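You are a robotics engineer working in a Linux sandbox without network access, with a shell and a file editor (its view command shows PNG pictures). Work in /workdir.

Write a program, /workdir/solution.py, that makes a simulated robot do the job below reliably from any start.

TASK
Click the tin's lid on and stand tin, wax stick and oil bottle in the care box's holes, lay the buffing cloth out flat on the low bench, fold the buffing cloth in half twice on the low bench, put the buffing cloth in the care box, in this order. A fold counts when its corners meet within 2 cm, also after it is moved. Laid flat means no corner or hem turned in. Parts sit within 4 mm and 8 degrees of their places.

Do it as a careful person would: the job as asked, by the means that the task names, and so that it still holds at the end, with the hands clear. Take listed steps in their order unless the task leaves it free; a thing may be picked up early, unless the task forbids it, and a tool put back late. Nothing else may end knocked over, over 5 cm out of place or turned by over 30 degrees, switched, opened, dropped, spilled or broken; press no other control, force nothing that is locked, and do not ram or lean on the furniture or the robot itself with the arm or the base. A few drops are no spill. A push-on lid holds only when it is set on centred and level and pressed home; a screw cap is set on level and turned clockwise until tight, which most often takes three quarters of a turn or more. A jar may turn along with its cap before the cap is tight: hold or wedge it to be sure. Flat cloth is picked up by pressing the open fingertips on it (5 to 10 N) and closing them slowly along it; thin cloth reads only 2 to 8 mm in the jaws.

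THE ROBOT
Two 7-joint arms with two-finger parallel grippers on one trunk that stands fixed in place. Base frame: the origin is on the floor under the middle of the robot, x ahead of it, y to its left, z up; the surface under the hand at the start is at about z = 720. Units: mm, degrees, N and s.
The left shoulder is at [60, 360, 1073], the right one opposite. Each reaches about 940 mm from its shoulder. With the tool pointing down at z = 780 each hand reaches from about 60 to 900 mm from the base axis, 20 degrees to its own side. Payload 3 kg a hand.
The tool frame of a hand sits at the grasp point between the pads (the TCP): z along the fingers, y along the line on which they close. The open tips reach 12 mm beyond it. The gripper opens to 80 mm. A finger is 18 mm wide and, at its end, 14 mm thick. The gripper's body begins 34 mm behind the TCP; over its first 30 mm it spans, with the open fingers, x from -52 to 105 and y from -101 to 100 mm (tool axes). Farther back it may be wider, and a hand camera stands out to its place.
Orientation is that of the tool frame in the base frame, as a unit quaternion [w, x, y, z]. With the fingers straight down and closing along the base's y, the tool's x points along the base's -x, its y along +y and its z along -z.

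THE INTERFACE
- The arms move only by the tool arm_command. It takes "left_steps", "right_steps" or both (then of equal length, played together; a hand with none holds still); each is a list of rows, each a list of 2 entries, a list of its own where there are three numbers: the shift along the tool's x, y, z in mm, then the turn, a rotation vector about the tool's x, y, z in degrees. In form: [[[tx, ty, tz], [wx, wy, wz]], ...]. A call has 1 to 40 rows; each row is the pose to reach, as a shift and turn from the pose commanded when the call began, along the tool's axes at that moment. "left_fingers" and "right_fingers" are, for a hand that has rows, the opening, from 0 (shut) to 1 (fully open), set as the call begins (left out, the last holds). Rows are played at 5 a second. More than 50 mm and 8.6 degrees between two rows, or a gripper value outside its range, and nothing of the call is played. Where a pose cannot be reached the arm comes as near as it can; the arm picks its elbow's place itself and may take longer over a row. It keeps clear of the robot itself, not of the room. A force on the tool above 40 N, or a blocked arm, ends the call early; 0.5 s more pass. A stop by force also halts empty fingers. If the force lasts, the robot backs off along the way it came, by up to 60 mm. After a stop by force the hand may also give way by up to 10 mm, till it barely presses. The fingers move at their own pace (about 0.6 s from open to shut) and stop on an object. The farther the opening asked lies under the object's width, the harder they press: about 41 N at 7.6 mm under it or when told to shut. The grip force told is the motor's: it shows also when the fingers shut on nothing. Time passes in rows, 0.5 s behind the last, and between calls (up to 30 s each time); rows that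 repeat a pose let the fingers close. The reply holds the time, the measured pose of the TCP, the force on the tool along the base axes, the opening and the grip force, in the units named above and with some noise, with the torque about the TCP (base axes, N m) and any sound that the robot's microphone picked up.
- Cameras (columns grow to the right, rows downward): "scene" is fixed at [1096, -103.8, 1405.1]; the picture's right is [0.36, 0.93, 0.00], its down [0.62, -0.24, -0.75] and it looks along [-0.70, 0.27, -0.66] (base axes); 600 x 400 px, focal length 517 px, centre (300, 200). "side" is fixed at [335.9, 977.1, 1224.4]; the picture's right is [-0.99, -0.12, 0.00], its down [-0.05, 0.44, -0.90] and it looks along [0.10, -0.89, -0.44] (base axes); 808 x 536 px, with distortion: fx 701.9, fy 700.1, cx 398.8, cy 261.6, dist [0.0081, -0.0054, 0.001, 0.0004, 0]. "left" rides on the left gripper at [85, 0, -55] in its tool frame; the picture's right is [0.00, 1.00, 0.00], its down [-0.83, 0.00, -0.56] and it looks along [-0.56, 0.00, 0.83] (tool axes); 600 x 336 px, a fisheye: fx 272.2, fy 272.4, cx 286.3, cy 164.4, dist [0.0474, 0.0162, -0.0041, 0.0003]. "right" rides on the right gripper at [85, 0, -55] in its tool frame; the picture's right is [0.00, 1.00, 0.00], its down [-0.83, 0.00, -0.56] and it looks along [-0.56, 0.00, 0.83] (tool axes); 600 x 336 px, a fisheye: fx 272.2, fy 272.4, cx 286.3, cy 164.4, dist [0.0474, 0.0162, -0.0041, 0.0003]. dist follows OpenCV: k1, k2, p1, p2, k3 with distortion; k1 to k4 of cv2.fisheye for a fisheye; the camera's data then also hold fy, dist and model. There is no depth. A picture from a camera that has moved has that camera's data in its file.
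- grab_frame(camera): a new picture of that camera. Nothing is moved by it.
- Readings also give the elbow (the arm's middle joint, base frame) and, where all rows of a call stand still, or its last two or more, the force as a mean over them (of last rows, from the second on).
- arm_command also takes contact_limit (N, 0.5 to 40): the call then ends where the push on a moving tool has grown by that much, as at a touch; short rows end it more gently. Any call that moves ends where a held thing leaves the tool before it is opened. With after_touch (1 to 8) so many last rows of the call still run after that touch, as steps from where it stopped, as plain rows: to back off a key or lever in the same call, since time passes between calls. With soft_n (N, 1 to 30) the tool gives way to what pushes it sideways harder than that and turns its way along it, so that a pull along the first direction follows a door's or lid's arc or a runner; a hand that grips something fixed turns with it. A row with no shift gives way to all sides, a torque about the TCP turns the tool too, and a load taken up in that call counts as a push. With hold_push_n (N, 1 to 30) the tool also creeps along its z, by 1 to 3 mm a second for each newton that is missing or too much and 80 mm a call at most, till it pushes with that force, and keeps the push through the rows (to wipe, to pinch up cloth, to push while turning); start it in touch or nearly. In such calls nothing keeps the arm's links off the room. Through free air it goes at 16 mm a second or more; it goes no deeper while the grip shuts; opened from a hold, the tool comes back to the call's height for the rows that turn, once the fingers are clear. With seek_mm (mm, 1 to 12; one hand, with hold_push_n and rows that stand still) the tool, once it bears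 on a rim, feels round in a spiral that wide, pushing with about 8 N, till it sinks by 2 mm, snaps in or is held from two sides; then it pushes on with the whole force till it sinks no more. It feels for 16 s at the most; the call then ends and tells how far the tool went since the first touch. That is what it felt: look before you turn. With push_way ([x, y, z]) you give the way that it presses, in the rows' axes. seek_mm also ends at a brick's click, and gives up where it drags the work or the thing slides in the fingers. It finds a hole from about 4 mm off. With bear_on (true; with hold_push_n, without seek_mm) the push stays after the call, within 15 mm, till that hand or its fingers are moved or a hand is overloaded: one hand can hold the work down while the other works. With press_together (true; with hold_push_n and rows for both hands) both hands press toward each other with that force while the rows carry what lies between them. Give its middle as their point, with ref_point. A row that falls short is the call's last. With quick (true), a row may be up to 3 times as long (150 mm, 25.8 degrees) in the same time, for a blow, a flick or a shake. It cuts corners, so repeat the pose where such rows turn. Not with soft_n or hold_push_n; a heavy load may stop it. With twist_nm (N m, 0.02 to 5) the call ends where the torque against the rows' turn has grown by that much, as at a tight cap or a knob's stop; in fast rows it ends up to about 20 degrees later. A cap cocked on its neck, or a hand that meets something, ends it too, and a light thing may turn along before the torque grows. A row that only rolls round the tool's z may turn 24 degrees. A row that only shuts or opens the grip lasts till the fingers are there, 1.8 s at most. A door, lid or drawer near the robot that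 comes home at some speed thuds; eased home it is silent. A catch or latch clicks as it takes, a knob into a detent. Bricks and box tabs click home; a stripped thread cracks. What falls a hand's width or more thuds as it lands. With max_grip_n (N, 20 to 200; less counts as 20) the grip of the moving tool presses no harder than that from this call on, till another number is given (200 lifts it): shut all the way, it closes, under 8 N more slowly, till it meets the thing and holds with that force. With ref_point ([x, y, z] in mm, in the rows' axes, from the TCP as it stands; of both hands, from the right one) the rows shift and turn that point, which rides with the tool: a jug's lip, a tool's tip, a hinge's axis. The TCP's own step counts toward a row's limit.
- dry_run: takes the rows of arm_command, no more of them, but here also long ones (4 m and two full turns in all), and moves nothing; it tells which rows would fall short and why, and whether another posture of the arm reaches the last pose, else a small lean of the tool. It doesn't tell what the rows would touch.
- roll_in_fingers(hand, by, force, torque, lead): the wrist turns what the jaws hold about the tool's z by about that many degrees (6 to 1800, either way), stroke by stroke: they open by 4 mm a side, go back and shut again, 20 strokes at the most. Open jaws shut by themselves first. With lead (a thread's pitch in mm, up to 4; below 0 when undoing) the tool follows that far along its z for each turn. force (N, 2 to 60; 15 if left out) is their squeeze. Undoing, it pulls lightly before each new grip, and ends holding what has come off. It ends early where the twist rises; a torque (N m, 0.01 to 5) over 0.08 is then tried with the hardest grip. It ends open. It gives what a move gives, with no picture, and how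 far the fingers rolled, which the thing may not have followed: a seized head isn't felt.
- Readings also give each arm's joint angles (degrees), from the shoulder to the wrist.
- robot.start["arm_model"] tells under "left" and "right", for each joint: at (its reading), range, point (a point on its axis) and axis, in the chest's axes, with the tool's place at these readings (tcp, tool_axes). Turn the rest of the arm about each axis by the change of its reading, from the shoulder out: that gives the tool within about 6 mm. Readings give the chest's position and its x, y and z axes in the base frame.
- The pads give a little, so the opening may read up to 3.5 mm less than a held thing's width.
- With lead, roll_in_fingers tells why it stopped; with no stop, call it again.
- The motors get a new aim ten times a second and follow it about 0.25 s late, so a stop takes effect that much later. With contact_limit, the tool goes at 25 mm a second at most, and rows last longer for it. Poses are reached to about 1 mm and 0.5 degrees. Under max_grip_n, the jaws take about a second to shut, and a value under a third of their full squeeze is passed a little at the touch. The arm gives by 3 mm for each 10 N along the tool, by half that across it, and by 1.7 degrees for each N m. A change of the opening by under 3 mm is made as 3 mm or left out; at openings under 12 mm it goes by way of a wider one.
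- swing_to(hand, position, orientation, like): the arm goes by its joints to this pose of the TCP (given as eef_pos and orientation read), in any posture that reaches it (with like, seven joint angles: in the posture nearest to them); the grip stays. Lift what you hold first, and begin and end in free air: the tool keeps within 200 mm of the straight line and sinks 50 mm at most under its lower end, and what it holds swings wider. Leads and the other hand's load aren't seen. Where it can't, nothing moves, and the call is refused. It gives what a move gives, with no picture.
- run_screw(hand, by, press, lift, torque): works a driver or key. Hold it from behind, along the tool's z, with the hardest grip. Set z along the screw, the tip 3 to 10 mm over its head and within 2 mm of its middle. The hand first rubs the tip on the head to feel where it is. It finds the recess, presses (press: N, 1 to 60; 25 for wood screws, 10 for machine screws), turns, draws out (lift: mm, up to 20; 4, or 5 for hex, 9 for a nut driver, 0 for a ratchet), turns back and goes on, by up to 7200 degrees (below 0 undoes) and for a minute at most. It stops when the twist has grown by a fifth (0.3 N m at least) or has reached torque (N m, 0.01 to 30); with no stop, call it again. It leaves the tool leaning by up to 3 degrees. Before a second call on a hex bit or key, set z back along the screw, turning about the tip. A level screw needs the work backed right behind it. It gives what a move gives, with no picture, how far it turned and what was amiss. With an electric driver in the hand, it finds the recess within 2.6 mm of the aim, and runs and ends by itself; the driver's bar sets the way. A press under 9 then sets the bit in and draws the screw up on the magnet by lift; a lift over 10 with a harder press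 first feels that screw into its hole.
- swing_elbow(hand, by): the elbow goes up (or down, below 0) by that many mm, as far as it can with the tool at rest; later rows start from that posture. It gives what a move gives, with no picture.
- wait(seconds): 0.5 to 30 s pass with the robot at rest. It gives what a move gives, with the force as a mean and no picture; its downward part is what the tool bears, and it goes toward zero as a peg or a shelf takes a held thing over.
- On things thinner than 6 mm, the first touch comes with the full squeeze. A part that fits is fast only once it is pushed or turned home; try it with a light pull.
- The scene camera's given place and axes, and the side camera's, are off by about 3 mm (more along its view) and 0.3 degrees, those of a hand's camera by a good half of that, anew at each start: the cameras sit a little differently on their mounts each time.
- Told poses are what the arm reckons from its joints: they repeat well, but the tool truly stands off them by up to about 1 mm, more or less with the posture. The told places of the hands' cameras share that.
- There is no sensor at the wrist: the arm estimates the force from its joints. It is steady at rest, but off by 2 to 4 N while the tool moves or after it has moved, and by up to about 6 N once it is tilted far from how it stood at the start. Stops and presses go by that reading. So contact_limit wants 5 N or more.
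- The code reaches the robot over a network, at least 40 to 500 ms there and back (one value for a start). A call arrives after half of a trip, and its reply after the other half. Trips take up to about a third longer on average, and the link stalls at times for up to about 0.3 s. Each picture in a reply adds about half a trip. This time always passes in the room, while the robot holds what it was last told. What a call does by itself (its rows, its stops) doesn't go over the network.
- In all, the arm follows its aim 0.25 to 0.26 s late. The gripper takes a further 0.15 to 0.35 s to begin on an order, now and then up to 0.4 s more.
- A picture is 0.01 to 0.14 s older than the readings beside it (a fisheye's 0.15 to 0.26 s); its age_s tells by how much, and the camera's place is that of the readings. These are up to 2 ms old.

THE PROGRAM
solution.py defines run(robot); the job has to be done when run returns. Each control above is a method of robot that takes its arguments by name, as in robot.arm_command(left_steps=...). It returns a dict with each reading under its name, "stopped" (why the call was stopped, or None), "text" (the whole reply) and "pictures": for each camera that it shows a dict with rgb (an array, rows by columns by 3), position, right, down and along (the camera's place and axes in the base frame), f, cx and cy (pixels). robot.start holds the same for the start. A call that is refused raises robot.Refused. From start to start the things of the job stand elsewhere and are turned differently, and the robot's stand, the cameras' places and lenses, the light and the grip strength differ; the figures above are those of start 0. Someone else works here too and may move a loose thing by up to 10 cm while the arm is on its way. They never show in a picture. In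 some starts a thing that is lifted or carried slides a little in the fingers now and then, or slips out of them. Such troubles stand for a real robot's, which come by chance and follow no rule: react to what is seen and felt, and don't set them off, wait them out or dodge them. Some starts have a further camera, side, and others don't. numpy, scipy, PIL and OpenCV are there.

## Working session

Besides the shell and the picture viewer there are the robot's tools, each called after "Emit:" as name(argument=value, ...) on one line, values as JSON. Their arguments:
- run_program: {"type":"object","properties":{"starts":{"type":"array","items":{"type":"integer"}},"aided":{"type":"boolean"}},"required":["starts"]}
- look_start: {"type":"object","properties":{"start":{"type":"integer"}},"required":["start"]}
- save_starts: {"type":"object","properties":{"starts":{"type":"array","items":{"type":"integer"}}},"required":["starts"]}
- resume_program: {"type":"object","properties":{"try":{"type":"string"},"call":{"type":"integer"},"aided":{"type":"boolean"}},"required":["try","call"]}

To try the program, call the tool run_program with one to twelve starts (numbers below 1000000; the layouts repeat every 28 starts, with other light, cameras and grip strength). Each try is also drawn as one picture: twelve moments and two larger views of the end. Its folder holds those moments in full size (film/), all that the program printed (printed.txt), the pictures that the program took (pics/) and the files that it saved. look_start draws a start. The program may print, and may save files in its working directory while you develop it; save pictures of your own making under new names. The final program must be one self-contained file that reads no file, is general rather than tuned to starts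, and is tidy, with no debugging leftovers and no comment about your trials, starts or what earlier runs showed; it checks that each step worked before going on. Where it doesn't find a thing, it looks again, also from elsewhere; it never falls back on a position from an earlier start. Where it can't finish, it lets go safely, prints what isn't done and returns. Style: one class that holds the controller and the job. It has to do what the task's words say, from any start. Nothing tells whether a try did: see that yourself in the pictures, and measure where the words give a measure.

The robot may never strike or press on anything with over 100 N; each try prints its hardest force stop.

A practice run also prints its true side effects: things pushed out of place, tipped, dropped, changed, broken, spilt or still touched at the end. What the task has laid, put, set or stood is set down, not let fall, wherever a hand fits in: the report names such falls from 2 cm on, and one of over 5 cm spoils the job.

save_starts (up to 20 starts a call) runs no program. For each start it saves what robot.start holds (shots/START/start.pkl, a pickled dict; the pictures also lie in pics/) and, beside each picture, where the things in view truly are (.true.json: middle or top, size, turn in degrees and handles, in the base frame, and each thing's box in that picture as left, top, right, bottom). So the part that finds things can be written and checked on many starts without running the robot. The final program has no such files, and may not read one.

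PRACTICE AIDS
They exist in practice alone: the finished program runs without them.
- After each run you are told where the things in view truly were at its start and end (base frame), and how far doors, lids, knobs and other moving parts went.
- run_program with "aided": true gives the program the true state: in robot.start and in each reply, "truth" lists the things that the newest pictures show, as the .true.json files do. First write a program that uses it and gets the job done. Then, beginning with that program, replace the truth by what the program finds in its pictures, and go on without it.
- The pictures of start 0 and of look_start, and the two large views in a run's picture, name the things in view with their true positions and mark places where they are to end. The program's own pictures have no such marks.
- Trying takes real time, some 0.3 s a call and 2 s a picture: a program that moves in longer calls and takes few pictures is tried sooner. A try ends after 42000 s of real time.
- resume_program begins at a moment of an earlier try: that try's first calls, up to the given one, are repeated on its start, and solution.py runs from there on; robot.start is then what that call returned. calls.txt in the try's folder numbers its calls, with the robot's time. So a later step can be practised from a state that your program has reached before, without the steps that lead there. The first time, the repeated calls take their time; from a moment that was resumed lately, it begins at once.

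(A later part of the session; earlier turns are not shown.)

```bash
cd /workdir && sed -n 330,624p src/h_cloth.py; cat src/i_job.py src/z_dev.py
```

```text
            return self.leading(crease - inside * tip.out + high * UP, tip.out, pitch, wrist_middle('left', crease))
        if any(terrain(self.box, crease + (width / 2 + 20) * heading(side)) > BENCH for side in azimuth(tip.out) + np.array([-20, 20, 160, 200])):
            return False
        self.move(pose(0, 50), pose(0, 4), step=20, rest=1, fingers={'left': width})
        self.stay(['left'], 3, 0)
        caught = self.holds_cloth('left')
        log('    uncurl', self.opening('left'))  #D
        if caught:
            self.move(pose(20, 50), pose(110, 60, 30), pose(110, 60, 30), pose(35, 60), pose(14, 40), step=18, rest=1)
        self.let_go(['left'], 70 if caught else 30)
        return caught

    def tidy_corner(self, point, toward, feel=False):
        """Looks at a corner from close above, and uncurls it if it ends short; if asked, also feels whether a sharp one
        stands up, which would tuck it under in the first fold. Gives it, if its hems are straight."""
        before = 32
        for again in (True, True, False):
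            picture = self.overlook(point - 10 * heading(toward), 260, 45 if point[0] > 600 else 135 if point[0] < 400 and point[1] > 200 else 90)
            tip = hems_meeting(cloth_outline([picture], point, 150, 1), toward)
            log('    tidy', point[:2].round(), tip and 'short %.1f' % tip.short, tip and dev_corner(tip))  #D
            if not (again and tip and (tip.short < before - 2 if tip.short > SHARP else feel) and self.uncurl(tip)):
                return tip
            before = tip.short

    def begin_anew(self, outline, done, trailed):
        """Hangs the cloth up, finds two neighbouring corners and lays it out by them."""
        corners, stray = quad(outline)
        right, left = corner(outline, 225), corner(outline, 135)
        if area(outline) < 0.35 * CLOTH ** 2 and sides(corners).min() > 140 and stray < 22:
            handle = corners[2] + 110 * unit(corners[3] - corners[2])
        elif trailed:
            handle = corner(outline, 0).point - (100, 0, 0)
        elif done:
            near = 140 * unit(left.point - right.point)
            handle = left.point - near if left.clean else right.point + near
        else:
            handle = outline.mean(0)
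        self.hang_up(outline, handle)
        self.take_next_corner(self.catch_lowest_corner())
        self.lay_outward()

    def lay_again(self, outline, done):
        """Takes the cloth by its near corners, if they show, and lays it inward if they are the cloth's own, else outward.
        Either turns up corners that were curled under. Gives the way, or None."""
        ends = [corner(outline, 225), corner(outline, 135)]
        near = ends[1].point - ends[0].point
        outs = next((k for k, step in enumerate(done[::-1]) if step != 'out'), len(done))
        if not (area(outline) > CLOTH ** 2 / 2 and abs(azimuth(near) - 90) < 25 and 235 < np.linalg.norm(near) < 375):
            return None
        short = [0, 0]
        for k, end in enumerate(ends):
            if not end.clean:
                tip = np.linalg.norm(near) > 300 and self.tidy_corner(end.point, azimuth(near) + 135 - 90 * k)
                short[k] = tip.short if tip else np.inf
                ends[k] = tip if short[k] < 20 else end
        points = [end.point for end in ends]
        if outs and max(short) < (8 if outs == 1 else 20) and 334 < np.linalg.norm(points[1] - points[0]) < 366:
            self.take_sides(points)
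            self.lay_inward()
            return 'in'
        if outs < 3 and done.count('in') < 6:
            self.take_sides(points, 44 if 8 < max(short) < 20 else 28)
            self.lay_outward()
            return 'out'
        return None

    def flatten(self, trailed):
        """Lays the cloth flat, and gives its corners. Each round improves on the last, or begins anew."""
        done, failures = [], 0
        while self.reading['clock'] < PATIENCE:
            outline = self.see_cloth()
            corners, stray = quad(outline)
            shortest, last = sides(corners).min(), ''.join(done[-1:])
            log('  sheet area %.2f' % (area(outline) / CLOTH ** 2), sides(corners).round(), 'stray %.0f' % stray, done[-1:], dev_cloth())  #D
            if last == 'sharp' and shortest > 338 and stray < 9:
                return corners
            DEV.enough()  #D
            try:
                if failures > 1:
                    step = None
                elif last in ('', 'in') and 290 < shortest < 344 and stray < 30:
                    self.smooth(corners)
                    step = 'smooth'
                elif last in ('', 'in', 'smooth') and shortest > 315 and stray < 30:
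                    tips = [self.tidy_corner(point, azimuth(point - corners.mean(0)), k > 1) for k, point in enumerate(corners)]
                    step = 'sharp' if all(tip and tip.short < SHARP + 1 + done.count('in') for tip in tips) else 'blunt'
                else:
                    step = self.lay_again(outline, done)
                if step is None:
                    before, done = done, []
                    self.begin_anew(outline, before, trailed)
                done.append(step or 'out')
                if step not in ('sharp', 'blunt'):
                    self.withdraw_right()
            except RuntimeError as error:
                log('ERROR', error)  #D
                trailed = self.drop_cloth()
                done, failures = ([], 0) if trailed else (done + done[-1:], failures + 1)
            else:
                trailed, failures = False, 0
        raise RuntimeError('the cloth does not come to lie flat')

    # ---------------------------------------------------------------- folding the cloth

    def tip_over(self, hands, way, far):
        """Opens the fingers on the standing crease, and sweeps it over toward an azimuth."""
        self.stay(hands, 2, 24)
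        self.move(*({hand: (self.aim[hand][0] + onward * heading(way) + high * UP, self.aim[hand][1]) for hand in hands}
                    for onward, high in ((10, 10), (far, 12))), step=8)
        self.move(self.lifted(hands, 60), step=20)

    def see_folded(self, middle, length, allowed=25):
        """The corners of the folded cloth, which has to be of the given length and half its own width."""
        picture = self.overlook(middle - (0, 30, 0), 240 + length / 2)
        corners, stray = quad(cloth_outline([picture], middle, 320, 1, middle[2]))
        log('  == folded', length, sides(corners).round(), 'stray %.0f' % stray, dev_cloth() if length > 200 else dev_rel())  #D
        if abs(sides(corners) - (CLOTH / 2, length) * 2).max() > 28 or stray > allowed:
            raise RuntimeError('the cloth is not folded evenly')
        return corners

    def see_quartered(self, middle, allowed=25):
        """The corners of the cloth folded in four; at the far left one its own corners have to meet."""
        corners = self.see_folded(middle, CLOTH / 2, allowed)
        spread = corner_spread(self.overlook(corners[2], 200), corners[2], azimuth(corners[2] - corners[0]))
        log('  == spread %.1f' % spread)  #D
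        if spread > DEV.spread:
            raise RuntimeError('the corners of the cloth do not meet')
        return corners

    def fold_once(self, corners):
        """Lifts the flat cloth by its middle line, and lays it down doubled, lengthwise away from the robot."""
        span, along = CLOTH - 2 * INSET + 2, self.take_sides(corners, 0)[1]
        middle = (self.aim['left'][0] + self.aim['right'][0]) / 2
        first = [self.line(at(middle - span / 2 * heading(a), z), span, a)
                 for a, z in ((along, 830), (along, 935), (60, 935), (30, 935))]
        end = np.array([384, self.free_edge() + 26, BENCH + 21])
        room = SHOULDER['right'][1] + np.sqrt(900 ** 2 - (end[0] - SHOULDER['right'][0]) ** 2) - end[1]
        self.lay(end, 270, [(above, before * np.clip(room / 300, 0.6, 1)) for above, before in DOUBLED], span, 0, first)
        self.tip_over(SHOULDER, 270, 32)
        self.withdraw_right()
        return self.see_folded(at(end + (span / 2, 68, 0), BENCH + 3), CLOTH)

    @staticmethod
    def leading(tips, way, pitch, side=135):
        """The left hand with its fingertips at a point, closing along a way and leaning toward it;
        its camera points as nearly as that allows toward a side."""
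        axes = tool(side + wrap(azimuth(way) + 90 - side, 180), pitch, azimuth(-way))
        return {'left': (tips - 12 * axes[:, 2], axes)}

    @staticmethod
    def abreast(middle, span, way, roll, least=10):
        """Both hands with their fingertips at the ends of a span across a way, closing along it and leaning toward it
        by the roll. The right one also leans toward the left one, the more the farther it has to reach."""
        across = np.cross(UP, way)

        def pose(side, splay):
            axes = turn(-across, roll) @ tool(azimuth(side), -splay)
            return middle + span / 2 * side - 12 * axes[:, 2], axes
        poses = [pose(-across, splay) for splay in range(least, 22)]
        return {'left': pose(across, 0), 'right': next((p for p in poses if extension('right', p) < 704), poses[-1])}

    def ply_stays(self, edge, inward):
        """Whether cloth still lies where a lifted edge lay."""
        picture = self.picture('left')
        behind = np.array([edge + 8 * inward + aside * np.cross(inward, UP) for aside in range(0, 40, 2)])
        seen = sample(evidence(picture, 'cloth'), project(picture, behind[None])).mean()
        log('  == left behind %.2f' % seen, dev_rel())  #D
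        return seen >= 0

    def see_edge(self, hand, end, along, inward, far):
        """Where an edge of the folded cloth lies, so far along from its end, of which a guess is given."""
        outline = cloth_outline([self.picture(hand)], end + far / 1.5 * along, 60 + far / 1.5, 1, end[2])
        end, expected = corner(outline, azimuth(-inward - along)).point, end
        onward, inside = ((outline - end) @ np.array([along, inward]).T).T
        edge = inside[(abs(onward - far) < 12) & (inside < 25)]
        if np.linalg.norm(end - expected) > 45 or len(edge) == 0:
            raise RuntimeError('the cloth is no longer in its place')
        log('    end', end.round(), 'edge', (end + far * along + edge.min() * inward).round(), dev_abs())  #D
        return end + far * along + edge.min() * inward

    def see_end(self, ends, inward):
        """Where both hands go on an edge of the folded cloth, whose right and left ends are given roughly:
        the middle between them, their span, and the way across the edge away from the robot."""
        across = unit(ends[1] - ends[0])
        right = self.see_edge('right', ends[0], across, inward, DEV.right)
        left = self.see_edge('left', ends[1], -across, inward, DEV.inset)
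        return (left + right) / 2, np.linalg.norm(left - right), np.cross(unit(left - right), UP)

    def hover_at(self, ends):
        """Brings both hands over the near edge of the folded cloth, and looks where they go on it."""
        middle, way = ends.mean(0), np.cross(unit(ends[1] - ends[0]), UP)
        if np.linalg.norm(self.aim['right'][0] - middle) > 200:
            self.swing('left', raised(self.abreast(middle + 50 * way, SPAN + 200, way, 0)['left'], 200))
            self.swing('right', raised(self.abreast(middle + 50 * way, SPAN + 100, way, 0)['right'], 160))
        self.move(self.abreast(middle + 32 * way + 90 * UP, SPAN, way, 0), rest=2, fingers=dict.fromkeys(SHOULDER, 70))
        return self.see_end(ends, way)

    def take_end(self, ends):
        """Both hands take the halved cloth by its near end. One finger of each stands on the cloth, and the other
        sweeps both plies up from beside it. If a ply stays behind, the other is laid back and they try again."""
        for width, beside, roll in DEV.pinches:
            edge, span, way = self.hover_at(ends)
            point = edge + (width / 2 - beside) * way + UP
            self.pinch(self.abreast(point, span, way, roll), width)
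            self.picture('left'); self.picture('right'); log('  == grip', width, [self.opening(hand) for hand in SHOULDER], dev_rel())  #D
            if self.opening('left') > TWO_PLIES and self.holds_cloth('right'):
                lifted = self.abreast(point + 15 * way + 30 * UP, span, way, 0)
                self.move(lifted, self.abreast(point + 50 * way + 55 * UP, span, way, 0), step=20, rest=2)
                if not self.ply_stays(edge + span / 2 * np.cross(UP, way), way):
                    return point, span, way
                self.move(lifted, step=15)
            self.move(self.abreast(point + 4 * UP, span, way, 0), step=15)
            self.let_go(list(SHOULDER), 64)
        raise RuntimeError('the cloth cannot be taken by both its plies')

    def fold_again(self, corners):
        """Lifts the near end of the halved cloth, which draws the far end within reach, and lays it on that."""
        start, span, way = self.take_end(corners[:2])
        across, goal = np.cross(UP, way), min(self.farthest(825), 560)
        top = start + (goal - 195 - start[0]) * way + 205 * UP
        for _ in range(3):
            self.move(self.abreast(top, span, way, -10), step=20, rest=2)
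            expected = at(top + 195 * way + CLOTH / 4 * across, BENCH + 3)
            far = corner(cloth_outline([self.picture('left')], expected, 130, 1, BENCH + 3), azimuth(way + across)).point
            log('  == drawn', top.round(), far.round(), dev_abs())  #D
            if far[0] < goal + 12:
                break
            top = top + 0.7 * (far[0] - goal) * UP
        end = at(far - (span / 2 + DEV.inset) * across, BENCH)
        self.move(*(self.abreast(end + above * UP - before * way, span, way, roll) for above, before, roll in OVER),
                  step=20, rest=2)
        end, _, way = self.see_end([far - CLOTH / 2 * across, far], -way)
        self.move(self.abreast(at(end - DEV.short * way + DEV.aside * across, BENCH + DEV.land), span, way, 0), step=15, rest=1)
        if not all(self.holds_cloth(hand) for hand in SHOULDER):
            raise RuntimeError('the cloth has slipped out')
        self.picture('left'); self.picture('right'); log('  == over', dev_rel())  #D
        DEV.release(self, way)
        self.withdraw_right()
        return self.see_quartered(at(end - 85 * way, BENCH + 6))

    # ---------------------------------------------------------------- putting the cloth in

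    def lift_packet(self, ends):
        """Both hands take the folded cloth by the ends of its spine, and lift it; gives their span. They advance while
        they shut, because a finger that drew back on the cloth would roll its upper half off the lower."""
        edge, span, way = self.hover_at(ends)
        width, beside, roll, drift, push = DEV.spine  #D
        middle = edge + (width / 2 - beside) * way + 2 * UP
        self.press_on(self.abreast(middle, span, way, roll), width, push)
        self.stay(SHOULDER, 4, hold_push_n=push)
        self.picture('left'); log('  == pressed', dev_rel(), dev_abs())  #D
        self.play({hand: [(position + onward * way, axes) for onward in drift]
                   for hand, (position, axes) in self.aim.items()}, dict.fromkeys(SHOULDER, 0), hold_push_n=push)
        self.move(self.lifted(SHOULDER, 9), rest=2, fingers=dict.fromkeys(SHOULDER, 0))
        for hand in SHOULDER: self.picture(hand)  #D
        log('  == spine', width, [self.opening(hand) for hand in SHOULDER], dev_rel(), dev_abs())  #D
        if self.opening('left') < FOUR_PLIES or not self.holds_cloth('right'):
            raise RuntimeError('the cloth was not taken by all its plies')
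        self.move(*(self.abreast(middle + onward * way + high * UP, span, way, roll, splay) for onward, high, roll, splay
                    in ((45, 35, 5, 10), (70, 110, 10, 12), (95, 200, 15, 15), (110, 280, 20, 15))), step=25)
        return span

    def put_in_box(self, corners):
        """Carries the folded cloth by its spine, and draws it in over the far wall of the box, which keeps its plies flat."""
        span, way = self.lift_packet(corners[:2]), self.box.axes[:, 0]
        legs = [self.abreast(self.in_box(x, -42, z), span, way, roll, 15) for x, z, roll in DRAW]
        self.move(legs[0], step=35, rest=2)
        self.raise_elbows()
        self.picture('left'); log('  == hanging', [self.opening(hand) for hand in SHOULDER], dev_rel())  #D
        if not all(self.holds_cloth(hand) for hand in SHOULDER):
            raise RuntimeError('the cloth has slipped out')
        self.move(*legs[1:], step=20, rest=1)
        self.picture('left'); log('  == down', dev_rel())  #D
        self.tip_over(SHOULDER, azimuth(-way), 20)
        self.move(self.lifted(SHOULDER, 110))
        self.park('right')
        return self.see_quartered(self.in_box(0, -39, FLOOR + 6), 40)

    def pack_cloth(self):
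        """Lays the cloth flat, folds it twice and puts it in; begins anew if one of these did not come out right."""
        trailed = False
        DEV.cloth = 1  #D
        while True:
            try:
                corners = self.flatten(trailed)
                log('  == flat'); DEV.vary()  #D
                corners = self.fold_again(self.fold_once(corners))
                self.find_box()
                return self.put_in_box(corners)
            except RuntimeError as error:
                log('ERROR', error)  #D
                DEV.enough()  #D
                trailed = self.drop_cloth()
                if self.reading['clock'] > PATIENCE:
                    raise

    # ---------------------------------------------------------------- the job

    def take_stock(self):
        """Looks where the box stands, and if that is news, where the things are."""
        names = [name for name in (['tin'] if self.lid_on else ['lid', 'open tin']) + ['stick', 'bottle']
                 if not (self.load and self.load.name == name)]
        if self.find_box():
            self.survey([name for name in names if not (name in self.things and self.in_hole(name, self.things[name]))])
        for name in names:
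            if name not in self.things:
                self.attempt(self.find, name)

    def recover(self):
        """After a step with the small things has failed: sets down what is still held, and frees the hands."""
        self.stay(SHOULDER, 3)
        if self.load and self.opening(self.load.hand) < 8:
            self.load = None
        for hand in SHOULDER:
            if not (self.load and self.load.hand == hand) and self.opening(hand) < 70:
                self.attempt(self.stay, [hand], 3, self.opening(hand) + 10)
            self.move({hand: raised(self.aim[hand], max(900 - self.aim[hand][0][2], 0))})
        if self.load and (self.load.hand == 'right' or self.load.name == 'lid'):
            self.put_aside()
        self.take_stock()
        if self.load:
            self.put_aside()

    def persist(self, step, *arguments, tries=5):
        for _ in range(tries - 1):
            try:
                return step(*arguments)
            except RuntimeError as error:
                log('ERROR', error)  #D
                self.attempt(self.recover)
        return step(*arguments)

    def do(self):
        """Does the steps in their order, and tells what is left undone."""
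        steps = [('finding the care box', self.persist, self.take_stock),
                 ('clicking the lid on the tin', self.persist, self.close_tin),
                 *((f'standing the {name} in its hole', self.persist, self.stow, name) for name in HOLES),
                 ('laying the cloth flat, folding it twice and putting it in the box', self.pack_cloth)]
        for k, (_, step, *arguments) in enumerate(steps):
            try:
                step(*arguments)
            except RuntimeError as error:
                print(f'Stopped, because {error}. Not done:', '; '.join(name for name, *_ in steps[k:]))
                if self.load:
                    self.attempt(self.put_aside)
                break
        self.free_hands()


import pickle, time, traceback
DEV = SimpleNamespace(n=0, truth=None, t=time.time(), pinches=[(32, 4, 5)] * 3, short=3, aside=3, inset=20, land=14, release=lambda job, way: job.let_go(list(SHOULDER), 36), spine=(48, 5, 3.5, (0, 12, 24, 32), 10), right=8, spread=99, enough=lambda: 0, vary=lambda: 0)
TRUE = {'open tin': 'polish tin', 'tin': 'polish tin', 'lid': 'polish lid', 'stick': 'wax stick', 'bottle': 'oil bottle', 'cloth': 'buffing cloth', 'box': 'care box'}
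def log(*a):
    with open('log.txt', 'a') as f: print(*a, file=f)
def true(name):
    for t in DEV.truth or []:
        if t['name'] == TRUE[name] and 'centre' in t: return t
def dev_call(job, paths, first, options):
    DEV.n += 1; r = job.reading; DEV.truth = r.get('truth')
    known = ('eef_pos', 'orientation', 'force', 'torque', 'opening', 'angles', 'elbow', 'chest', 'clock', 'text', 'pictures', 'truth', 'stopped', 'joints allow', 'stops so far')
    extra = {k: v for k, v in r.items() if not any(w in k for w in known)}
    for h, p in paths.items():
        pm, rm = job.pose(h); g = p[first:first + 40][-1]
        log(f'  #{DEV.n} {h[0]} t={r["clock"]} rt={time.time()-DEV.t:.0f} n={len(p)} {",".join(k[:6] for k in options)} at {pm.round()} err {(pm-g[0]).round(1)} {angle_between(rm, g[1]):.1f} F {np.round(r[h+"_contact_force"])} op {r[h+"_opening"]} J {np.round(r[h+"_joint angles"]).astype(int).tolist()} {r["stopped"] or ""} {extra or ""}')
def dev_dry(job, hand, poses, reply):
    DEV.n += 1
    bad = [v for k, v in reply.items() if 'fall short' in k]
    if bad: log(f'  #{DEV.n} dry {hand} {poses[-1][0].round()} side {twist(hand, *poses[-1])[1]:.0f} FAIL', str(bad)[:140])
def dev_picture(job, hand, picture, reply):
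    DEV.n += 1; DEV.truth = reply.get('truth')
    import inspect
    note = [f.function for f in inspect.stack()[2:5] if f.function not in ('look', '<listcomp>')][0]
    log(f'  #{DEV.n} picture {hand} {note}', ' '.join(f"{k[0]}{np.array(true(k)['centre']).astype(int).tolist()}/{true(k)['tilt']}" for k in ('tin', 'lid', 'stick', 'bottle') if true(k)) if not getattr(DEV, 'cloth', 0) else '')
    if getattr(DEV, 'cloth', 0) and true('cloth'): t = true('cloth'); log('     cloth', np.array(t['own_corners']).astype(int).tolist(), 'top', t['top_z'], 'open', t['lies_open'])
    pickle.dump({'pic': picture, 'truth': DEV.truth, 'white': job.white[hand], 'load': job.load and dict(vars(job.load)), 'last': {k: v for k, v in job.reading.items() if k not in ('pictures', 'text', 'arm_model')}}, open(f'p{DEV.n:03d}_{note}.pkl', 'wb'))
def dev_thing(job, name, pose, note):
    t = true(name)
    if pose is None: return log('   ', note, name, 'None')
    log('   ', note, name, pose.middle.round(1), 'tilt %.0f az %.0f match %.2f' % (tilt(pose), azimuth(pose.axes[:, 2 if tilt(pose) > 1 else 0]), pose.match), t and f"err {(pose.middle - t['centre']).round(1)} true tilt {t['tilt']}")
def dev_cloth():
    t = true('cloth')
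    if not t: return ''
    K = np.array(t['own_corners'], float)
    return 'TRUE open %.2f top %.0f sides %s diag %s z %s' % (t['lies_open'], t['top_z'], sides(K).round().astype(int).tolist(), np.linalg.norm(K[:2] - K[2:], axis=1).round().astype(int).tolist(), (K[:, 2] - 720).astype(int).tolist())
def dev_rel():
    t = true('cloth')
    if not t: return 'unseen'
    K = np.array(t['own_corners'], float); o = np.argsort(K[:, 2], kind='stable')
    return 'TRUE spread %.0f / %.0f' % tuple(max(np.linalg.norm((a - b)[:n]) for a in K for b in K) for n in (2, 3)) + ' %s top %d' % ((K - (*K[0, :2], 720)).round().astype(int).tolist(), t['top_z'])
def dev_tip(tip):
    t = true('cloth')
    if not t: return ''
    K = np.array(t['own_corners'], float); d = K - tip
    return 'true %s z %s' % (d[np.argmin(np.linalg.norm(d, axis=1))].round().astype(int).tolist(), np.sort(d[:, 2]).astype(int).tolist())
def dev_abs():
    t = true('cloth')
    return np.array(t['own_corners']).astype(int).tolist() if t else ''
def dev_corner(tip):
    t = true('cloth')
    if not t: return ''
    K = np.array(t['own_corners'], float); k = np.argmin(np.linalg.norm(K - tip.point, axis=1))
    return 'TRUE K%d short %.0f z %.0f' % (k, (tip.point - K[k]) @ tip.out, K[k, 2] - 720)
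```

```bash
cd /workdir && cat src/e_sheet.py && cat dev/c7.py dev/xb.sh dev/xr.sh dev/build.sh dev/known.py dev/x1.py && grep -n "^def " dev/x2.py
```

```text
def largest_patch(mask):
    """The pixels (column, row) round the largest patch of a mask."""
    mask = cv2.morphologyEx(mask.astype(np.uint8), cv2.MORPH_OPEN, np.ones((3, 3), np.uint8))
    contours = cv2.findContours(mask, cv2.RETR_EXTERNAL, cv2.CHAIN_APPROX_NONE)[0]
    contour = max(contours, key=cv2.contourArea, default=None)
    if contour is None or cv2.contourArea(contour) < 300:
        raise RuntimeError('the cloth is not to be seen')
    return contour[:, 0]


def cloth_outline(pictures, middle, reach, step, z=BENCH + 2):
    """The outline of the cloth on a level plane, within some reach of a point. Later pictures count for more."""
    plane = grid(middle[:2] - reach, middle[:2] + reach, z, step)
    votes = sum(3 ** k * sample(evidence(picture, 'cloth'), project(picture, plane)) for k, picture in enumerate(pictures))
    columns, rows = largest_patch(votes > 0).T
    return plane[rows, columns]


def area(outline):
    return cv2.contourArea(outline[:, :2].astype(np.float32))


def corner(outline, toward):
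    """The point of an outline that sticks out most toward an azimuth, and whether it is a clean right angle."""
    around = np.roll(outline, -np.argmax(outline @ heading(toward)), 0)
    tip, hems, offsets = around[0], [], []
    for side in (around, around[::-1]):
        distance = np.linalg.norm(side - tip, axis=1)
        points = side[np.argmax(distance > 10):np.argmax(distance > 55)]
        if len(points) < 5:
            return SimpleNamespace(point=tip, clean=False)
        hem = unit(points[-3:].mean(0) - points[:3].mean(0))
        hems.append(hem)
        offsets.append(abs(np.cross(points - tip, hem)[:, 2]).max())
    log('    corner', tip[:2].round(), 'angle %.0f' % np.degrees(np.arccos(hems[0] @ hems[1])), np.round(offsets, 1))  #D
    return SimpleNamespace(point=tip, clean=abs(hems[0] @ hems[1]) < 0.3 and max(offsets) < 7)


def hems_meeting(outline, toward):
    """Where the hems of a corner would meet, the way out along its diagonal, and how far the cloth ends short of that."""
    around = np.roll(outline, -np.argmax(outline @ heading(toward)), 0)
    middles, hems = [], []
    for side in (around, around[::-1]):
        distance = np.linalg.norm(side - around[0], axis=1)
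        points = side[np.argmax(distance > 45):np.argmax(distance > 110)]
        if len(points) < 10:
            return None
        middles.append(points.mean(0))
        hems.append(unit(points[:len(points) // 2].mean(0) - points[len(points) // 2:].mean(0)))
    if abs(hems[0] @ hems[1]) > 0.3:
        return None
    point, out = meeting(np.array(middles), np.array(hems))[0], unit(hems[0] + hems[1])
    return SimpleNamespace(point=point, out=out, short=((point - outline) @ out).min())


def top_corner(picture, tip, toward):
    """The corner of the uppermost ply of a stack, whose tip points toward an azimuth: where the innermost edges meet."""
    light = np.log(picture['rgb'][..., 1:].sum(2, dtype=np.float32) + 5) - 3 * (evidence(picture, 'cloth') < 0)
    inside, slope, back = np.meshgrid(np.arange(-12, 40, 0.5), np.linspace(-0.15, 0.15, 9), np.arange(22, 62), indexing='ij')
    points, ways = [], []
    for side in (-45, 45):
        out, along = heading(toward + side), -heading(toward - side)
        lines = tip + back[..., None] * along - (inside + slope * (back - 40))[..., None] * out
        within, beyond = (sample(light.astype(np.float32), project(picture, (lines + by * out).reshape(len(lines), -1, 3)))
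                          for by in (-2, 2))
        steps = np.clip(within - beyond, -0.1, 0.25).reshape(back.shape)
        found = np.flatnonzero(np.minimum(steps, 0.1).mean(2).max(1) > EDGE)
        first = max(found[-1] - 8, 0) if len(found) else 24
        k, j = np.unravel_index(steps[first:first + 9].mean(2).argmax(), (9, 9))
        points.append(lines[first + k, j, 0])
        ways.append(unit(lines[first + k, j, -1] - points[-1]))
    return meeting(np.array(points), np.array(ways))[0]


def corner_spread(picture, point, toward):
    """How far apart the corners of a stack's plies lie. Those under the uppermost make steps in the outline."""
    outline = cloth_outline([picture], point, 70, 0.5, point[2])
    tip = outline[np.argmax(outline @ heading(toward))]
    near = outline[np.linalg.norm(outline - tip, axis=1) < 45]
    corners = np.array([top_corner(picture, tip, toward), tip,
                        *(near[np.argmax(near @ heading(toward + side))] for side in (-28, 28))])
    DEV.corners = corners  #D
    return np.linalg.norm(corners - corners[:, None], axis=2).max()


def quad(outline):
    """The four corners of a sheet (near right, near left, far left, far right), and how far its hems stray."""
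    yaw = wrap(cv2.minAreaRect(outline[:, :2].astype(np.float32))[2], 90)
    corners = np.array([outline[np.argmax(outline @ heading(yaw + side))] for side in (225, 135, 45, 315)])
    polygon = corners[:, :2].astype(np.float32)
    return corners, max(abs(cv2.pointPolygonTest(polygon, (float(x), float(y)), True)) for x, y, _ in outline[::3])


def sides(corners):
    """Lengths of the near, left, far and right sides."""
    return np.linalg.norm(np.roll(corners, -1, 0) - corners, axis=1)


def taut(hang, travel):
    """The way down that keeps a hanging cloth taut, level at first and steep at last: height over the end, distance to it."""
    return [(t * (hang + 15), t * t * travel) for t in np.linspace(1, 0, 7)]


def lowest_sight(picture):
    """The line of sight to the lowest tip of the hanging cloth."""
    pixels = largest_patch(evidence(picture, 'cloth') > 0)
    matrix = np.array([[picture['f'], 0, picture['cx']], [0, picture['fy'], picture['cy']], [0, 0, 1]])
    flat = cv2.fisheye.undistortPoints(pixels[None].astype(float), matrix, np.array(picture['dist'], float))[0]
    sights = flat @ np.array([picture['right'], picture['down']]) + picture['along']
    return unit(sights[np.argmin(sights[:, 2] / np.hypot(sights[:, 0], sights[:, 1]))])


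def meeting(origins, sights):
    """The point nearest to some lines, and how far it is off them."""
    across = np.eye(3) - np.einsum('ij,ik->ijk', sights, sights)
    point = np.linalg.solve(across.sum(0), np.einsum('ijk,ik->j', across, origins))
    return point, np.linalg.norm(np.einsum('ijk,ik->ij', across, point - origins), axis=1).max()


def run(robot):
    import os, re
    m = re.search(r'start(\d+)', os.getcwd()); v = int(m.group(1)) if m else 0
    DEV.k = STARTS.index(v) if v in STARTS else v
    def vary():
        DEV.k += 1
        DEV.pinches = [((32, 4, 5), (40, 3, 4))[DEV.k % 2], (44, 3, 3.5), (36, 2, 4)]
        log('  == variant', DEV.pinches[0])
    def enough():
        if time.time() - DEV.t > LIMIT: raise TimeoutError('time')
    DEV.enough, DEV.vary = enough, vary
    job = CareBoxJob(robot)
    try:
        job.persist(job.take_stock)
        job.persist(job.close_tin)
        for name in HOLES: job.persist(job.stow, name)
        log('  == rigid done')
    except Exception as e:
        log('FATAL', traceback.format_exc()[-500:])
        job.load = None; job.attempt(job.recover)
    try:
        for _ in range(9):
            job.pack_cloth(); log('  == boxed')
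            if time.time() - DEV.t > LIMIT - 1500: break
            job.park('right')
    except TimeoutError:
        log('FATAL time')
    except Exception as e:
        log('FATAL', traceback.format_exc()[-600:])
    job.free_hands()
STARTS = [225, 227, 228, 230, 232, 234, 235, 238, 239, 241, 244, 247]
LIMIT = 8400
#!/bin/bash
# xb.sh 'python body of plan(job)'
cd /workdir; printf 'def plan(job):\n    %s\n' "$1" > dev/plan.py; dev/build.sh dev/known.py dev/x1.py dev/plan.py
#!/bin/bash
cd /workdir; for d in $(ls -d runs/* | tail -${1:-1}); do echo $d; grep -E -A${2:-0} "  == |FATAL|ERROR" $d/log.txt | grep -v '^--' | sed -e 's/TRUE spread//' -e 's/  == //' | cut -c1-150; done
#!/bin/bash
# usage: build.sh main.py   (dev build)
cd /workdir; cat src/[a-y]_*.py src/z_dev.py "$@" > solution.py; python -m py_compile solution.py

KNOWN = {84: {'box': [501.4, -79.9, 0.0], 'yaw': 0.4, 'cam': [-1.8, -2.1], 'white': {'left': [0.10599999874830246, -0.125], 'right': [0.08380000293254852, -0.12800000607967377]}}, 85: {'box': [497.5, -79.5, 0.0], 'yaw': -0.5, 'cam': [-0.3, 0.5], 'white': {'left': [0.13740000128746033, -0.22259999811649323], 'right': [0.14830000698566437, -0.21160000562667847]}}, 86: {'box': [499.4, 20.5, 0.0], 'yaw': -0.1, 'cam': [-0.6, 1.9], 'white': {'left': [0.1046999990940094, -0.16940000653266907], 'right': [0.11869999766349792, -0.16680000722408295]}}, 87: {'box': [499.8, -28.4, 0.0], 'yaw': -0.0, 'cam': [1.8, 0.4], 'white': {'left': [0.08590000122785568, -0.13019999861717224], 'right': [0.1590999960899353, -0.15780000388622284]}}, 88: {'box': [450.0, -80.8, 0.0], 'yaw': -0.0, 'cam': [2.8, 0.6], 'white': {'left': [0.10029999911785126, -0.14589999616146088], 'right': [0.1128000020980835, -0.15770000219345093]}}, 89: {'box': [449.2, -179.8, 0.0], 'yaw': -0.1,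 'cam': [11.5, -4.9], 'white': {'left': [0.12919999659061432, -0.22509999573230743], 'right': [0.1850000023841858, -0.2531000077724457]}}, 90: {'box': [500.8, -129.4, 0.0], 'yaw': -0.2, 'cam': [-0.4, 0.4], 'white': {'left': [0.07850000262260437, -0.15809999406337738], 'right': [0.08219999819993973, -0.16670000553131104]}}, 91: {'box': [499.7, -129.0, 0.0], 'yaw': -0.1, 'cam': [0.4, 1.2], 'white': {'left': [0.10750000178813934, -0.16910000145435333], 'right': [0.10729999840259552, -0.27379998564720154]}}, 92: {'box': [449.6, -29.4, 0.0], 'yaw': -0.2, 'cam': [0.6, -0.2], 'white': {'left': [0.07180000096559525, -0.12770000100135803], 'right': [0.06300000101327896, -0.13590000569820404]}}, 93: {'box': [450.0, 19.0, 0.0], 'yaw': -0.0, 'cam': [0.1, -0.2], 'white': {'left': [0.12150000035762787, -0.18160000443458557], 'right': [0.11990000307559967, -0.17399999499320984]}}, 94: {'box': [450.8, -179.2, 0.0], 'yaw': 0.1, 'cam': [-0.1, 0.2], 'white': {'left': [0.09839999675750732, -0.1581999957561493], 'right': [0.09799999743700027, -0.15520000457763672]}}, 95: {'box': [451.1, -128.0, 0.0], 'yaw': 0.0, 'cam': [-2.7, 2.9], 'white': {'left': [0.12759999930858612, -0.22849999368190765], 'right': [0.15060000121593475, -0.23899999260902405]}}, 112: {'box': [499.8, -78.3, 0.0], 'yaw': -0.1, 'cam': [1.4, 2.8], 'white': {'left': [0.08449999988079071, -0.1128000020980835], 'right': [0.11729999631643295, -0.14550000429153442]}}, 113: {'box': [500.4, -79.9, 0.0], 'yaw': -0.1, 'cam': [2.3, -1.1], 'white': {'left': [0.10869999974966049, -0.16769999265670776], 'right': [0.10440000146627426, -0.1720000058412552]}}, 117: {'box': [450.5, -180.8, 0.0], 'yaw': 0.1, 'cam': [1.4, -1.8], 'white': {'left': [0.11289999634027481, -0.20919999480247498], 'right': [0.16249999403953552, -0.21369999647140503]}},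 118: {'box': [501.8, -129.4, 0.0], 'yaw': 0.1, 'cam': [0.6, 1.8], 'white': {'left': [0.1800999939441681, -0.22169999778270721], 'right': [0.13500000536441803, -0.18649999797344208]}}, 120: {'box': [449.5, -30.1, 0.0], 'yaw': -0.0, 'cam': [1.3, 0.8], 'white': {'left': [0.17900000512599945, -0.19850000739097595], 'right': [0.1200999990105629, -0.16599999368190765]}}, 121: {'box': [449.8, 19.8, 0.0], 'yaw': -0.2, 'cam': [0.9, -0.2], 'white': {'left': [0.125900000333786, -0.14000000059604645], 'right': [0.06759999692440033, -0.10740000009536743]}}, 122: {'box': [451.1, -180.0, 0.0], 'yaw': -0.0, 'cam': [0.4, 0.1], 'white': {'left': [0.0908999964594841, -0.1565999984741211], 'right': [0.10700000077486038, -0.12559999525547028]}}, 123: {'box': [449.7, -129.9, 0.0], 'yaw': -0.3, 'cam': [-0.6, 1.9], 'white': {'left': [0.15489999949932098, -0.17249999940395355], 'right': [0.13760000467300415, -0.17669999599456787]}}, 125: {'box': [450.7, -130.1, 0.0], 'yaw': -0.1, 'cam': [1.4, -0.4], 'white': {'left': [0.09730000048875809, -0.1193000003695488], 'right': [0.08560000360012054, -0.13600000739097595]}}, 126: {'box': [448.9, -80.5, 0.0], 'yaw': -0.1, 'cam': [0.4, -1.1], 'white': {'left': [0.09220000356435776, -0.1136000007390976], 'right': [0.10189999639987946, -0.1298999935388565]}}, 129: {'box': [500.7, -180.1, 0.0], 'yaw': -0.2, 'cam': [0.8, 0.3], 'white': {'left': [0.13570000231266022, -0.1655000001192093], 'right': [0.13289999961853027, -0.13490000367164612]}}, 133: {'box': [498.4, -128.5, 0.0], 'yaw': -0.1, 'cam': [0.7, 1.7], 'white': {'left': [0.10180000215768814, -0.21209999918937683], 'right': [0.14740000665187836, -0.23340000212192535]}}, 140: {'box': [498.5, -79.8, 0.0], 'yaw': -0.1, 'cam': [1.0, -0.6], 'white': {'left': [0.05139999836683273, -0.10040000081062317], 'right':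 [0.13089999556541443, -0.1574999988079071]}}, 142: {'box': [499.9, 20.8, 0.0], 'yaw': 0.1, 'cam': [0.4, 2.4], 'white': {'left': [0.1031000018119812, -0.1624000072479248], 'right': [0.10010000318288803, -0.15039999783039093]}}, 143: {'box': [500.0, -30.7, 0.0], 'yaw': -0.1, 'cam': [-1.3, 1.5], 'white': {'left': [0.06310000270605087, -0.12030000239610672], 'right': [0.09989999979734421, -0.14880000054836273]}}, 145: {'box': [450.3, -181.0, 0.0], 'yaw': -0.1, 'cam': [-2.5, -0.1], 'white': {'left': [0.09560000151395798, -0.12280000001192093], 'right': [0.09730000048875809, -0.1387999951839447]}}, 146: {'box': [499.3, -130.2, 0.0], 'yaw': -0.1, 'cam': [-1.1, -0.9], 'white': {'left': [0.13439999520778656, -0.18170000612735748], 'right': [0.13779999315738678, -0.16339999437332153]}}, 148: {'box': [450.3, -29.8, 0.0], 'yaw': -0.3, 'cam': [-0.5, 2.3], 'white': {'left': [0.1023000031709671, -0.16259999573230743], 'right': [0.14499999582767487, -0.18529999256134033]}}, 149: {'box': [449.0, 21.3, 0.0], 'yaw': -0.0, 'cam': [0.6, 3.4], 'white': {'left': [0.15139999985694885, -0.23970000445842743], 'right': [0.14180000126361847, -0.22169999778270721]}}, 151: {'box': [449.9, -129.1, 0.0], 'yaw': 0.1, 'cam': [0.8, 0.7], 'white': {'left': [0.10660000145435333, -0.14589999616146088], 'right': [0.06970000267028809, -0.11079999804496765]}}, 152: {'box': [449.8, -181.5, 0.0], 'yaw': -0.4, 'cam': [1.0, 1.2], 'white': {'left': [0.07590000331401825, -0.11879999935626984], 'right': [0.10119999945163727, -0.15790000557899475]}}, 157: {'box': [500.6, -179.1, 0.0], 'yaw': 0.0, 'cam': [1.4, -0.4], 'white': {'left': [0.13930000364780426, -0.16519999504089355], 'right': [0.12520000338554382, -0.148499995470047]}}, 160: {'box': [501.3, -30.4, 0.0], 'yaw': -0.0, 'cam': [-1.1, 2.0], 'white': {'left': [0.06040000170469284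, -0.13210000097751617], 'right': [0.11500000208616257, -0.17720000445842743]}}, 162: {'box': [447.4, -179.9, 0.0], 'yaw': -0.1, 'cam': [0.8, 0.7], 'white': {'left': [0.10540000349283218, -0.12929999828338623], 'right': [0.10869999974966049, -0.13410000503063202]}}, 168: {'box': [500.0, -78.9, 0.0], 'yaw': -0.2, 'cam': [0.1, 0.3], 'white': {'left': [0.1177000030875206, -0.15929999947547913], 'right': [0.08879999816417694, -0.11490000039339066]}}, 170: {'box': [500.8, 20.1, 0.0], 'yaw': -0.1, 'cam': [1.2, -2.4], 'white': {'left': [0.14169999957084656, -0.21629999577999115], 'right': [0.1517000049352646, -0.23440000414848328]}}, 171: {'box': [501.1, -29.3, 0.0], 'yaw': -0.1, 'cam': [1.4, 1.8], 'white': {'left': [0.14149999618530273, -0.17630000412464142], 'right': [0.12849999964237213, -0.16439999639987946]}}, 172: {'box': [448.4, -81.0, 0.0], 'yaw': -0.2, 'cam': [1.6, 0.8], 'white': {'left': [0.13300000131130219, -0.15610000491142273], 'right': [0.09059999883174896, -0.12269999831914902]}}, 173: {'box': [449.4, -180.3, 0.0], 'yaw': -0.4, 'cam': [0.2, 0.9], 'white': {'left': [0.22759999334812164, -0.20110000669956207], 'right': [0.06750000268220901, -0.11349999904632568]}}, 175: {'box': [499.2, -129.0, 0.0], 'yaw': -0.2, 'cam': [0.2, 1.3], 'white': {'left': [0.10559999942779541, -0.19099999964237213], 'right': [0.10339999943971634, -0.16529999673366547]}}, 177: {'box': [451.0, 19.9, 0.0], 'yaw': -0.1, 'cam': [-0.7, 1.7], 'white': {'left': [0.12939999997615814, -0.16680000722408295], 'right': [0.147599995136261, -0.17910000681877136]}}, 179: {'box': [452.3, -132.2, 0.0], 'yaw': 0.2, 'cam': [2.1, 1.1], 'white': {'left': [0.14219999313354492, -0.1800999939441681], 'right': [0.1080000028014183, -0.15780000388622284]}}, 180: {'box': [448.8, -179.9, 0.0], 'yaw': 0.1, 'cam': [1.4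, 1.7], 'white': {'left': [0.11190000176429749, -0.18289999663829803], 'right': [0.1225999966263771, -0.16509999334812164]}}, 185: {'box': [500.2, -180.2, 0.0], 'yaw': -0.0, 'cam': [0.3, 0.6], 'white': {'left': [0.1234000027179718, -0.19449999928474426], 'right': [0.16120000183582306, -0.20360000431537628]}}, 188: {'box': [500.7, -29.3, 0.0], 'yaw': -0.1, 'cam': [1.3, -0.9], 'white': {'left': [0.10040000081062317, -0.17829999327659607], 'right': [0.11020000278949738, -0.15850000083446503]}}, 191: {'box': [451.0, -79.3, 0.0], 'yaw': 0.0, 'cam': [2.0, 2.4], 'white': {'left': [0.10329999774694443, -0.17870000004768372], 'right': [0.09099999815225601, -0.16580000519752502]}}, 196: {'box': [500.5, -79.3, 0.0], 'yaw': -0.2, 'cam': [0.6, -0.3], 'white': {'left': [0.0908999964594841, -0.11909999698400497], 'right': [0.061500001698732376, -0.10239999741315842]}}, 198: {'box': [501.7, 19.4, 0.0], 'yaw': -0.1, 'cam': [1.4, -0.5], 'white': {'left': [0.07680000364780426, -0.0778999999165535], 'right': [0.06469999998807907, -0.10649999976158142]}}, 200: {'box': [450.5, -79.6, 0.0], 'yaw': -0.2, 'cam': [-2.6, 0.6], 'white': {'left': [0.10939999669790268, -0.21960000693798065], 'right': [0.12039999663829803, -0.19290000200271606]}}, 202: {'box': [499.9, -130.9, 0.0], 'yaw': -0.2, 'cam': [0.1, -1.7], 'white': {'left': [0.13590000569820404, -0.1995999962091446], 'right': [0.1145000010728836, -0.14659999310970306]}}, 204: {'box': [450.0, -31.1, 0.0], 'yaw': -0.1, 'cam': [-0.6, 0.1], 'white': {'left': [0.07999999821186066, -0.14650000631809235], 'right': [0.10140000283718109, -0.19210000336170197]}}, 205: {'box': [451.2, 20.2, 0.0], 'yaw': -0.1, 'cam': [0.4, 0.4], 'white': {'left': [0.13539999723434448, -0.1784999966621399], 'right': [0.12970000505447388, -0.1843000054359436]}}, 207: {'box':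 [450.2, -131.0, 0.0], 'yaw': -0.2, 'cam': [-1.2, -0.9], 'white': {'left': [0.10760000348091125, -0.15369999408721924], 'right': [0.07760000228881836, -0.1298000067472458]}}, 209: {'box': [450.3, -128.7, 0.0], 'yaw': -0.2, 'cam': [0.5, 0.6], 'white': {'left': [0.13979999721050262, -0.20319999754428864], 'right': [0.14429999887943268, -0.16670000553131104]}}, 213: {'box': [500.3, -181.5, 0.0], 'yaw': 0.0, 'cam': [0.0, 0.0], 'white': {'left': [0.07769999653100967, -0.12690000236034393], 'right': [0.08739999681711197, -0.1467999964952469]}}, 216: {'box': [498.9, -30.2, 0.0], 'yaw': -0.5, 'cam': [1.2, 0.5], 'white': {'left': [0.14550000429153442, -0.18240000307559967], 'right': [0.1551000028848648, -0.17520000040531158]}}, 218: {'box': [449.6, -180.4, 0.0], 'yaw': -0.2, 'cam': [0.3, 1.7], 'white': {'left': [0.11209999769926071, -0.17520000040531158], 'right': [0.12970000505447388, -0.17329999804496765]}}, 222: {'box': [501.1, -130.5, 0.0], 'yaw': 0.0, 'cam': [1.3, -0.8], 'white': {'left': [0.1476999968290329, -0.18029999732971191], 'right': [0.10119999945163727, -0.13609999418258667]}}, 225: {'box': [500.7, -80.2, 0.0], 'yaw': -0.0, 'cam': [-0.7, 1.0], 'white': {'left': [0.14249999821186066, -0.18320000171661377], 'right': [0.10140000283718109, -0.16179999709129333]}}, 227: {'box': [499.7, -30.6, 0.0], 'yaw': -0.2, 'cam': [0.9, 1.0], 'white': {'left': [0.11010000109672546, -0.11349999904632568], 'right': [0.14030000567436218, -0.15139999985694885]}}, 228: {'box': [450.9, -80.1, 0.0], 'yaw': -0.0, 'cam': [1.7, 1.1], 'white': {'left': [0.12319999933242798, -0.19539999961853027], 'right': [0.11550000309944153, -0.17810000479221344]}}, 230: {'box': [498.9, -129.5, 0.0], 'yaw': 0.3, 'cam': [0.6, 0.0], 'white': {'left': [0.1088000014424324, -0.18629999458789825], 'right': [0.1160999983549118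, -0.1979999989271164]}}, 232: {'box': [449.8, -30.7, 0.0], 'yaw': -0.2, 'cam': [0.1, 0.1], 'white': {'left': [0.08389999717473984, -0.14839999377727509], 'right': [0.12280000001192093, -0.16089999675750732]}}, 234: {'box': [450.0, -181.1, 0.0], 'yaw': 0.1, 'cam': [1.4, -0.5], 'white': {'left': [0.09799999743700027, -0.14300000667572021], 'right': [0.09049999713897705, -0.1289999932050705]}}, 235: {'box': [451.2, -129.2, 0.0], 'yaw': -0.1, 'cam': [-1.9, -0.3], 'white': {'left': [0.1251000016927719, -0.16609999537467957], 'right': [0.12860000133514404, -0.15039999783039093]}}, 238: {'box': [451.2, -80.2, 0.0], 'yaw': -0.2, 'cam': [0.3, -0.5], 'white': {'left': [0.03460000082850456, -0.09960000216960907], 'right': [0.28999999165534973, -0.24799999594688416]}}, 239: {'box': [449.4, -179.4, 0.0], 'yaw': 0.1, 'cam': [0.0, 1.0], 'white': {'left': [0.057100001722574234, -0.13989999890327454], 'right': [0.09030000120401382, -0.15469999611377716]}}, 241: {'box': [500.5, -179.2, 0.0], 'yaw': -0.1, 'cam': [0.9, 0.8], 'white': {'left': [0.10859999805688858, -0.17030000686645508], 'right': [0.12389999628067017, -0.16459999978542328]}}, 244: {'box': [501.0, -29.7, 0.0], 'yaw': -0.2, 'cam': [-0.7, 0.8], 'white': {'left': [0.1006999984383583, -0.1597999930381775], 'right': [0.09570000320672989, -0.17560000717639923]}}, 247: {'box': [448.5, -79.9, 0.0], 'yaw': -0.2, 'cam': [1.1, 0.9], 'white': {'left': [0.1080000028014183, -0.11789999902248383], 'right': [0.06440000236034393, -0.10760000348091125]}}}
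def resumed(robot):
    import os, re
    s = int(re.search(r'start(\d+)', os.getcwd()).group(1)); k = KNOWN[s]
    job = CareBoxJob.__new__(CareBoxJob)
    job.robot, job.reading = robot, robot.start
    if 'left_eef_pos' not in robot.start: job.reading = robot.wait(seconds=0.5)
    job.aim = {h: job.pose(h) for h in SHOULDER}
    job.white = {h: np.array(k['white'].get(h, k['white']['left']), np.float32) for h in SHOULDER}
    job.camera_error = {'left': np.array(k['cam']), 'right': np.zeros(2)}
    job.box = SimpleNamespace(middle=np.array(k['box']), axes=turn(UP, k['yaw'])); job.bench = at(job.box.middle, BENCH)
    job.things = {n: SimpleNamespace(middle=job.seat(n), axes=job.box.axes) for n in HOLES}
    job.load, job.sounds, job.lid_on = None, '', True
    DEV.cloth = 1
    return job, s

def snap(job, note, hands=('left',)):
    for hand in hands: job.picture(hand)
    log('  == %s' % note, [job.opening(h) for h in SHOULDER], dev_rel(), '#%d' % DEV.n)
def run(robot):
    job, s = resumed(robot)
    try: plan(job)
    except Exception: log('FATAL', traceback.format_exc()[-700:])
def KK(): return np.array(true('cloth')['own_corners'], float)
def limit(s):
    def enough():
        if time.time() - DEV.t > s: raise TimeoutError('time')
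    DEV.enough = enough
def packet(job):
    job.picture('left'); return job.see_folded(at(KK().mean(0) - (80, 80, 0), BENCH + 5), 175)
def strip(job):
    job.picture('left'); return job.see_folded(at(KK().mean(0) - (0, 85, 0), BENCH + 3), CLOTH)
2:def slanted(job, middle, span, way, roll, tau, least=10):
5:def scene(job, note):
9:def right_alone(job, c, W=48, roll=3.5, drift=(0, 10, 20, 26), inset=8):
22:def hang(job, p, way, tau=45):
34:def far_end(job, c, W=32, beside=4, roll=7, push=8):
50:def carry_in(job, point, span, way):
61:def precurl(job, c, W=32, beside=4, roll=5, over=10):
73:def pair(middle, span, way, roll, sl=15, sr=15):
79:def shove(job, c, by):
85:def by_crease(job, c, W=48, beside=4, roll=3.5, push=10, ri=20, li=14):
102:def comb_in(job, point, span, way):
```

```bash
cd /workdir && ls runs | tail -20; cat runs/080_start234/log.txt | cut -c1-260 | grep -E "==|ERROR|#6[0-9]" | tail -30; tail -5 runs/080_start234/calls.txt | cut -c1-200
```

```text
072_start244
072_start247
073_start0
074_start234
075_start234
076_start234
077_start234
078_start234
079_start213
079_start230
079_start234
079_start239
080_start234
081_start234
082_start234
083_start234
084_start234
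085_start234
086_start234
087_start234
  == folded 350.0 [173. 351. 173. 363.] stray 4 TRUE open 0.51 top 733 sides [6, 355, 8, 353] diag [355, 353] z [2, 1, 1, 8]
  == grip 32 [2.6, 2.2] TRUE spread 334 / 335 [[0, 0, 24], [0, -6, 21], [334, 0, 1], [332, 4, 7]] top 750
  == left behind -1.00 TRUE spread 285 / 291 [[0, 0, 64], [-1, -7, 60], [284, -1, 1], [282, 3, 7]] top 788
  == drawn [365. 203. 929.] [572. 296. 723.] [[366, 296, 933], [365, 290, 930], [572, 296, 721], [570, 299, 728]]
  == over TRUE spread 12 / 20 [[0, 0, 18], [-1, -7, 16], [9, -4, 1], [9, -1, 2]] top 741
  == folded 175.0 [178. 178. 177. 175.] stray 4 TRUE spread 9 / 14 [[0, 0, 6], [-6, -7, 15], [-6, -4, 1], [-7, 0, 4]] top 737
  == spread 7.9
  == pressed TRUE spread 9 / 14 [[0, 0, 6], [-6, -7, 15], [-6, -4, 1], [-7, 0, 4]] top 737 [[583, 302, 726], [577, 295, 735], [577, 298, 721], [576, 302, 724]]
  == spine 48 [4.5, 3.8] TRUE spread 26 / 29 [[0, 0, 7], [-18, 0, 15], [7, -7, 1], [5, -3, 7]] top 758 [[607, 306, 727], [589, 306, 735], [614, 299, 721], [612, 303, 727]]
  == hanging [4.5, 3.8] TRUE spread 16 / 45 [[0, 0, 147], [4, 1, 163], [-11, -4, 121], [-2, -2, 127]] top 1032
  == down TRUE spread 28 / 31 [[0, 0, 29], [-12, -1, 38], [16, -1, 24], [15, -4, 34]] top 779
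  #60 picture left overlook 
  #61 l t=414.4 rt=386 n=1 elbow at [ 449. -206.  984.] err [-1.4  0.2  1.4] 0.4 F [ 1.  0. -0.] op 80.0 J [42, 39, 22, 75, -20, 81, -23]  {'left hand out of reach, approached as far as the arm can': 'row 1'}
  == folded 175.0 [175. 185. 177. 180.] stray 6 TRUE spread 28 / 31 [[0, 0, 29], [-12, -2, 38], [16, -2, 24], [15, -5, 33]] top 761
  #62 l t=416.2 rt=388 n=6  at [ 558. -135.  862.] err [ 1.  -0.5 -0.1] 0.2 F [0. 3. 0.] op 80.0 J [38, 51, 16, 71, -26, 75, -31]  
  #63 picture left overlook 
  == spread 26.5
  #64 l t=417.6 rt=391 n=3  at [ 558. -134.  950.] err [ 0.5  0.1 -0.1] 0.1 F [ 0.  1. -2.] op 80.0 J [38, 45, 17, 68, -24, 84, -33]  
  #65 l t=420.0 rt=394 n=1 swing at [ 443.  -21. 1000.] err [-0.   0.  -0.4] 0.2 F [-1. -0.  2.] op 80.0 J [29, 4, 16, 126, -1, 51, 16]  
  #66 l t=423.3 rt=399 n=14  at [ 521.  190. 1098.] err [ 0.7 -0.3  0.6] 0.3 F [-1.  2. -1.] op 80.0 J [22, -1, 10, 116, -29, 84, -51]  
  #67 picture left overlook 
  #68 l t=426.1 rt=403 n=10  at [ 449. -137. 1100.] err [-0.7 -0.1  0.8] 0.4 F [-1.  2.  0.] op 80.0 J [44, 34, 21, 66, -25, 108, -29]  
  #69 picture left overlook 
  == hung [1.9, 79.7] TRUE spread 135 / 351 [[0, 0, 440], [7, 17, 601], [1, 78, 327], [-93, -19, 267]] top 1399 #79
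265 435.2 s arm_command
266 437.4 s arm_command
267 438.4 s arm_command
268 444.0 s arm_command
269 444.1 s grab_frame
```

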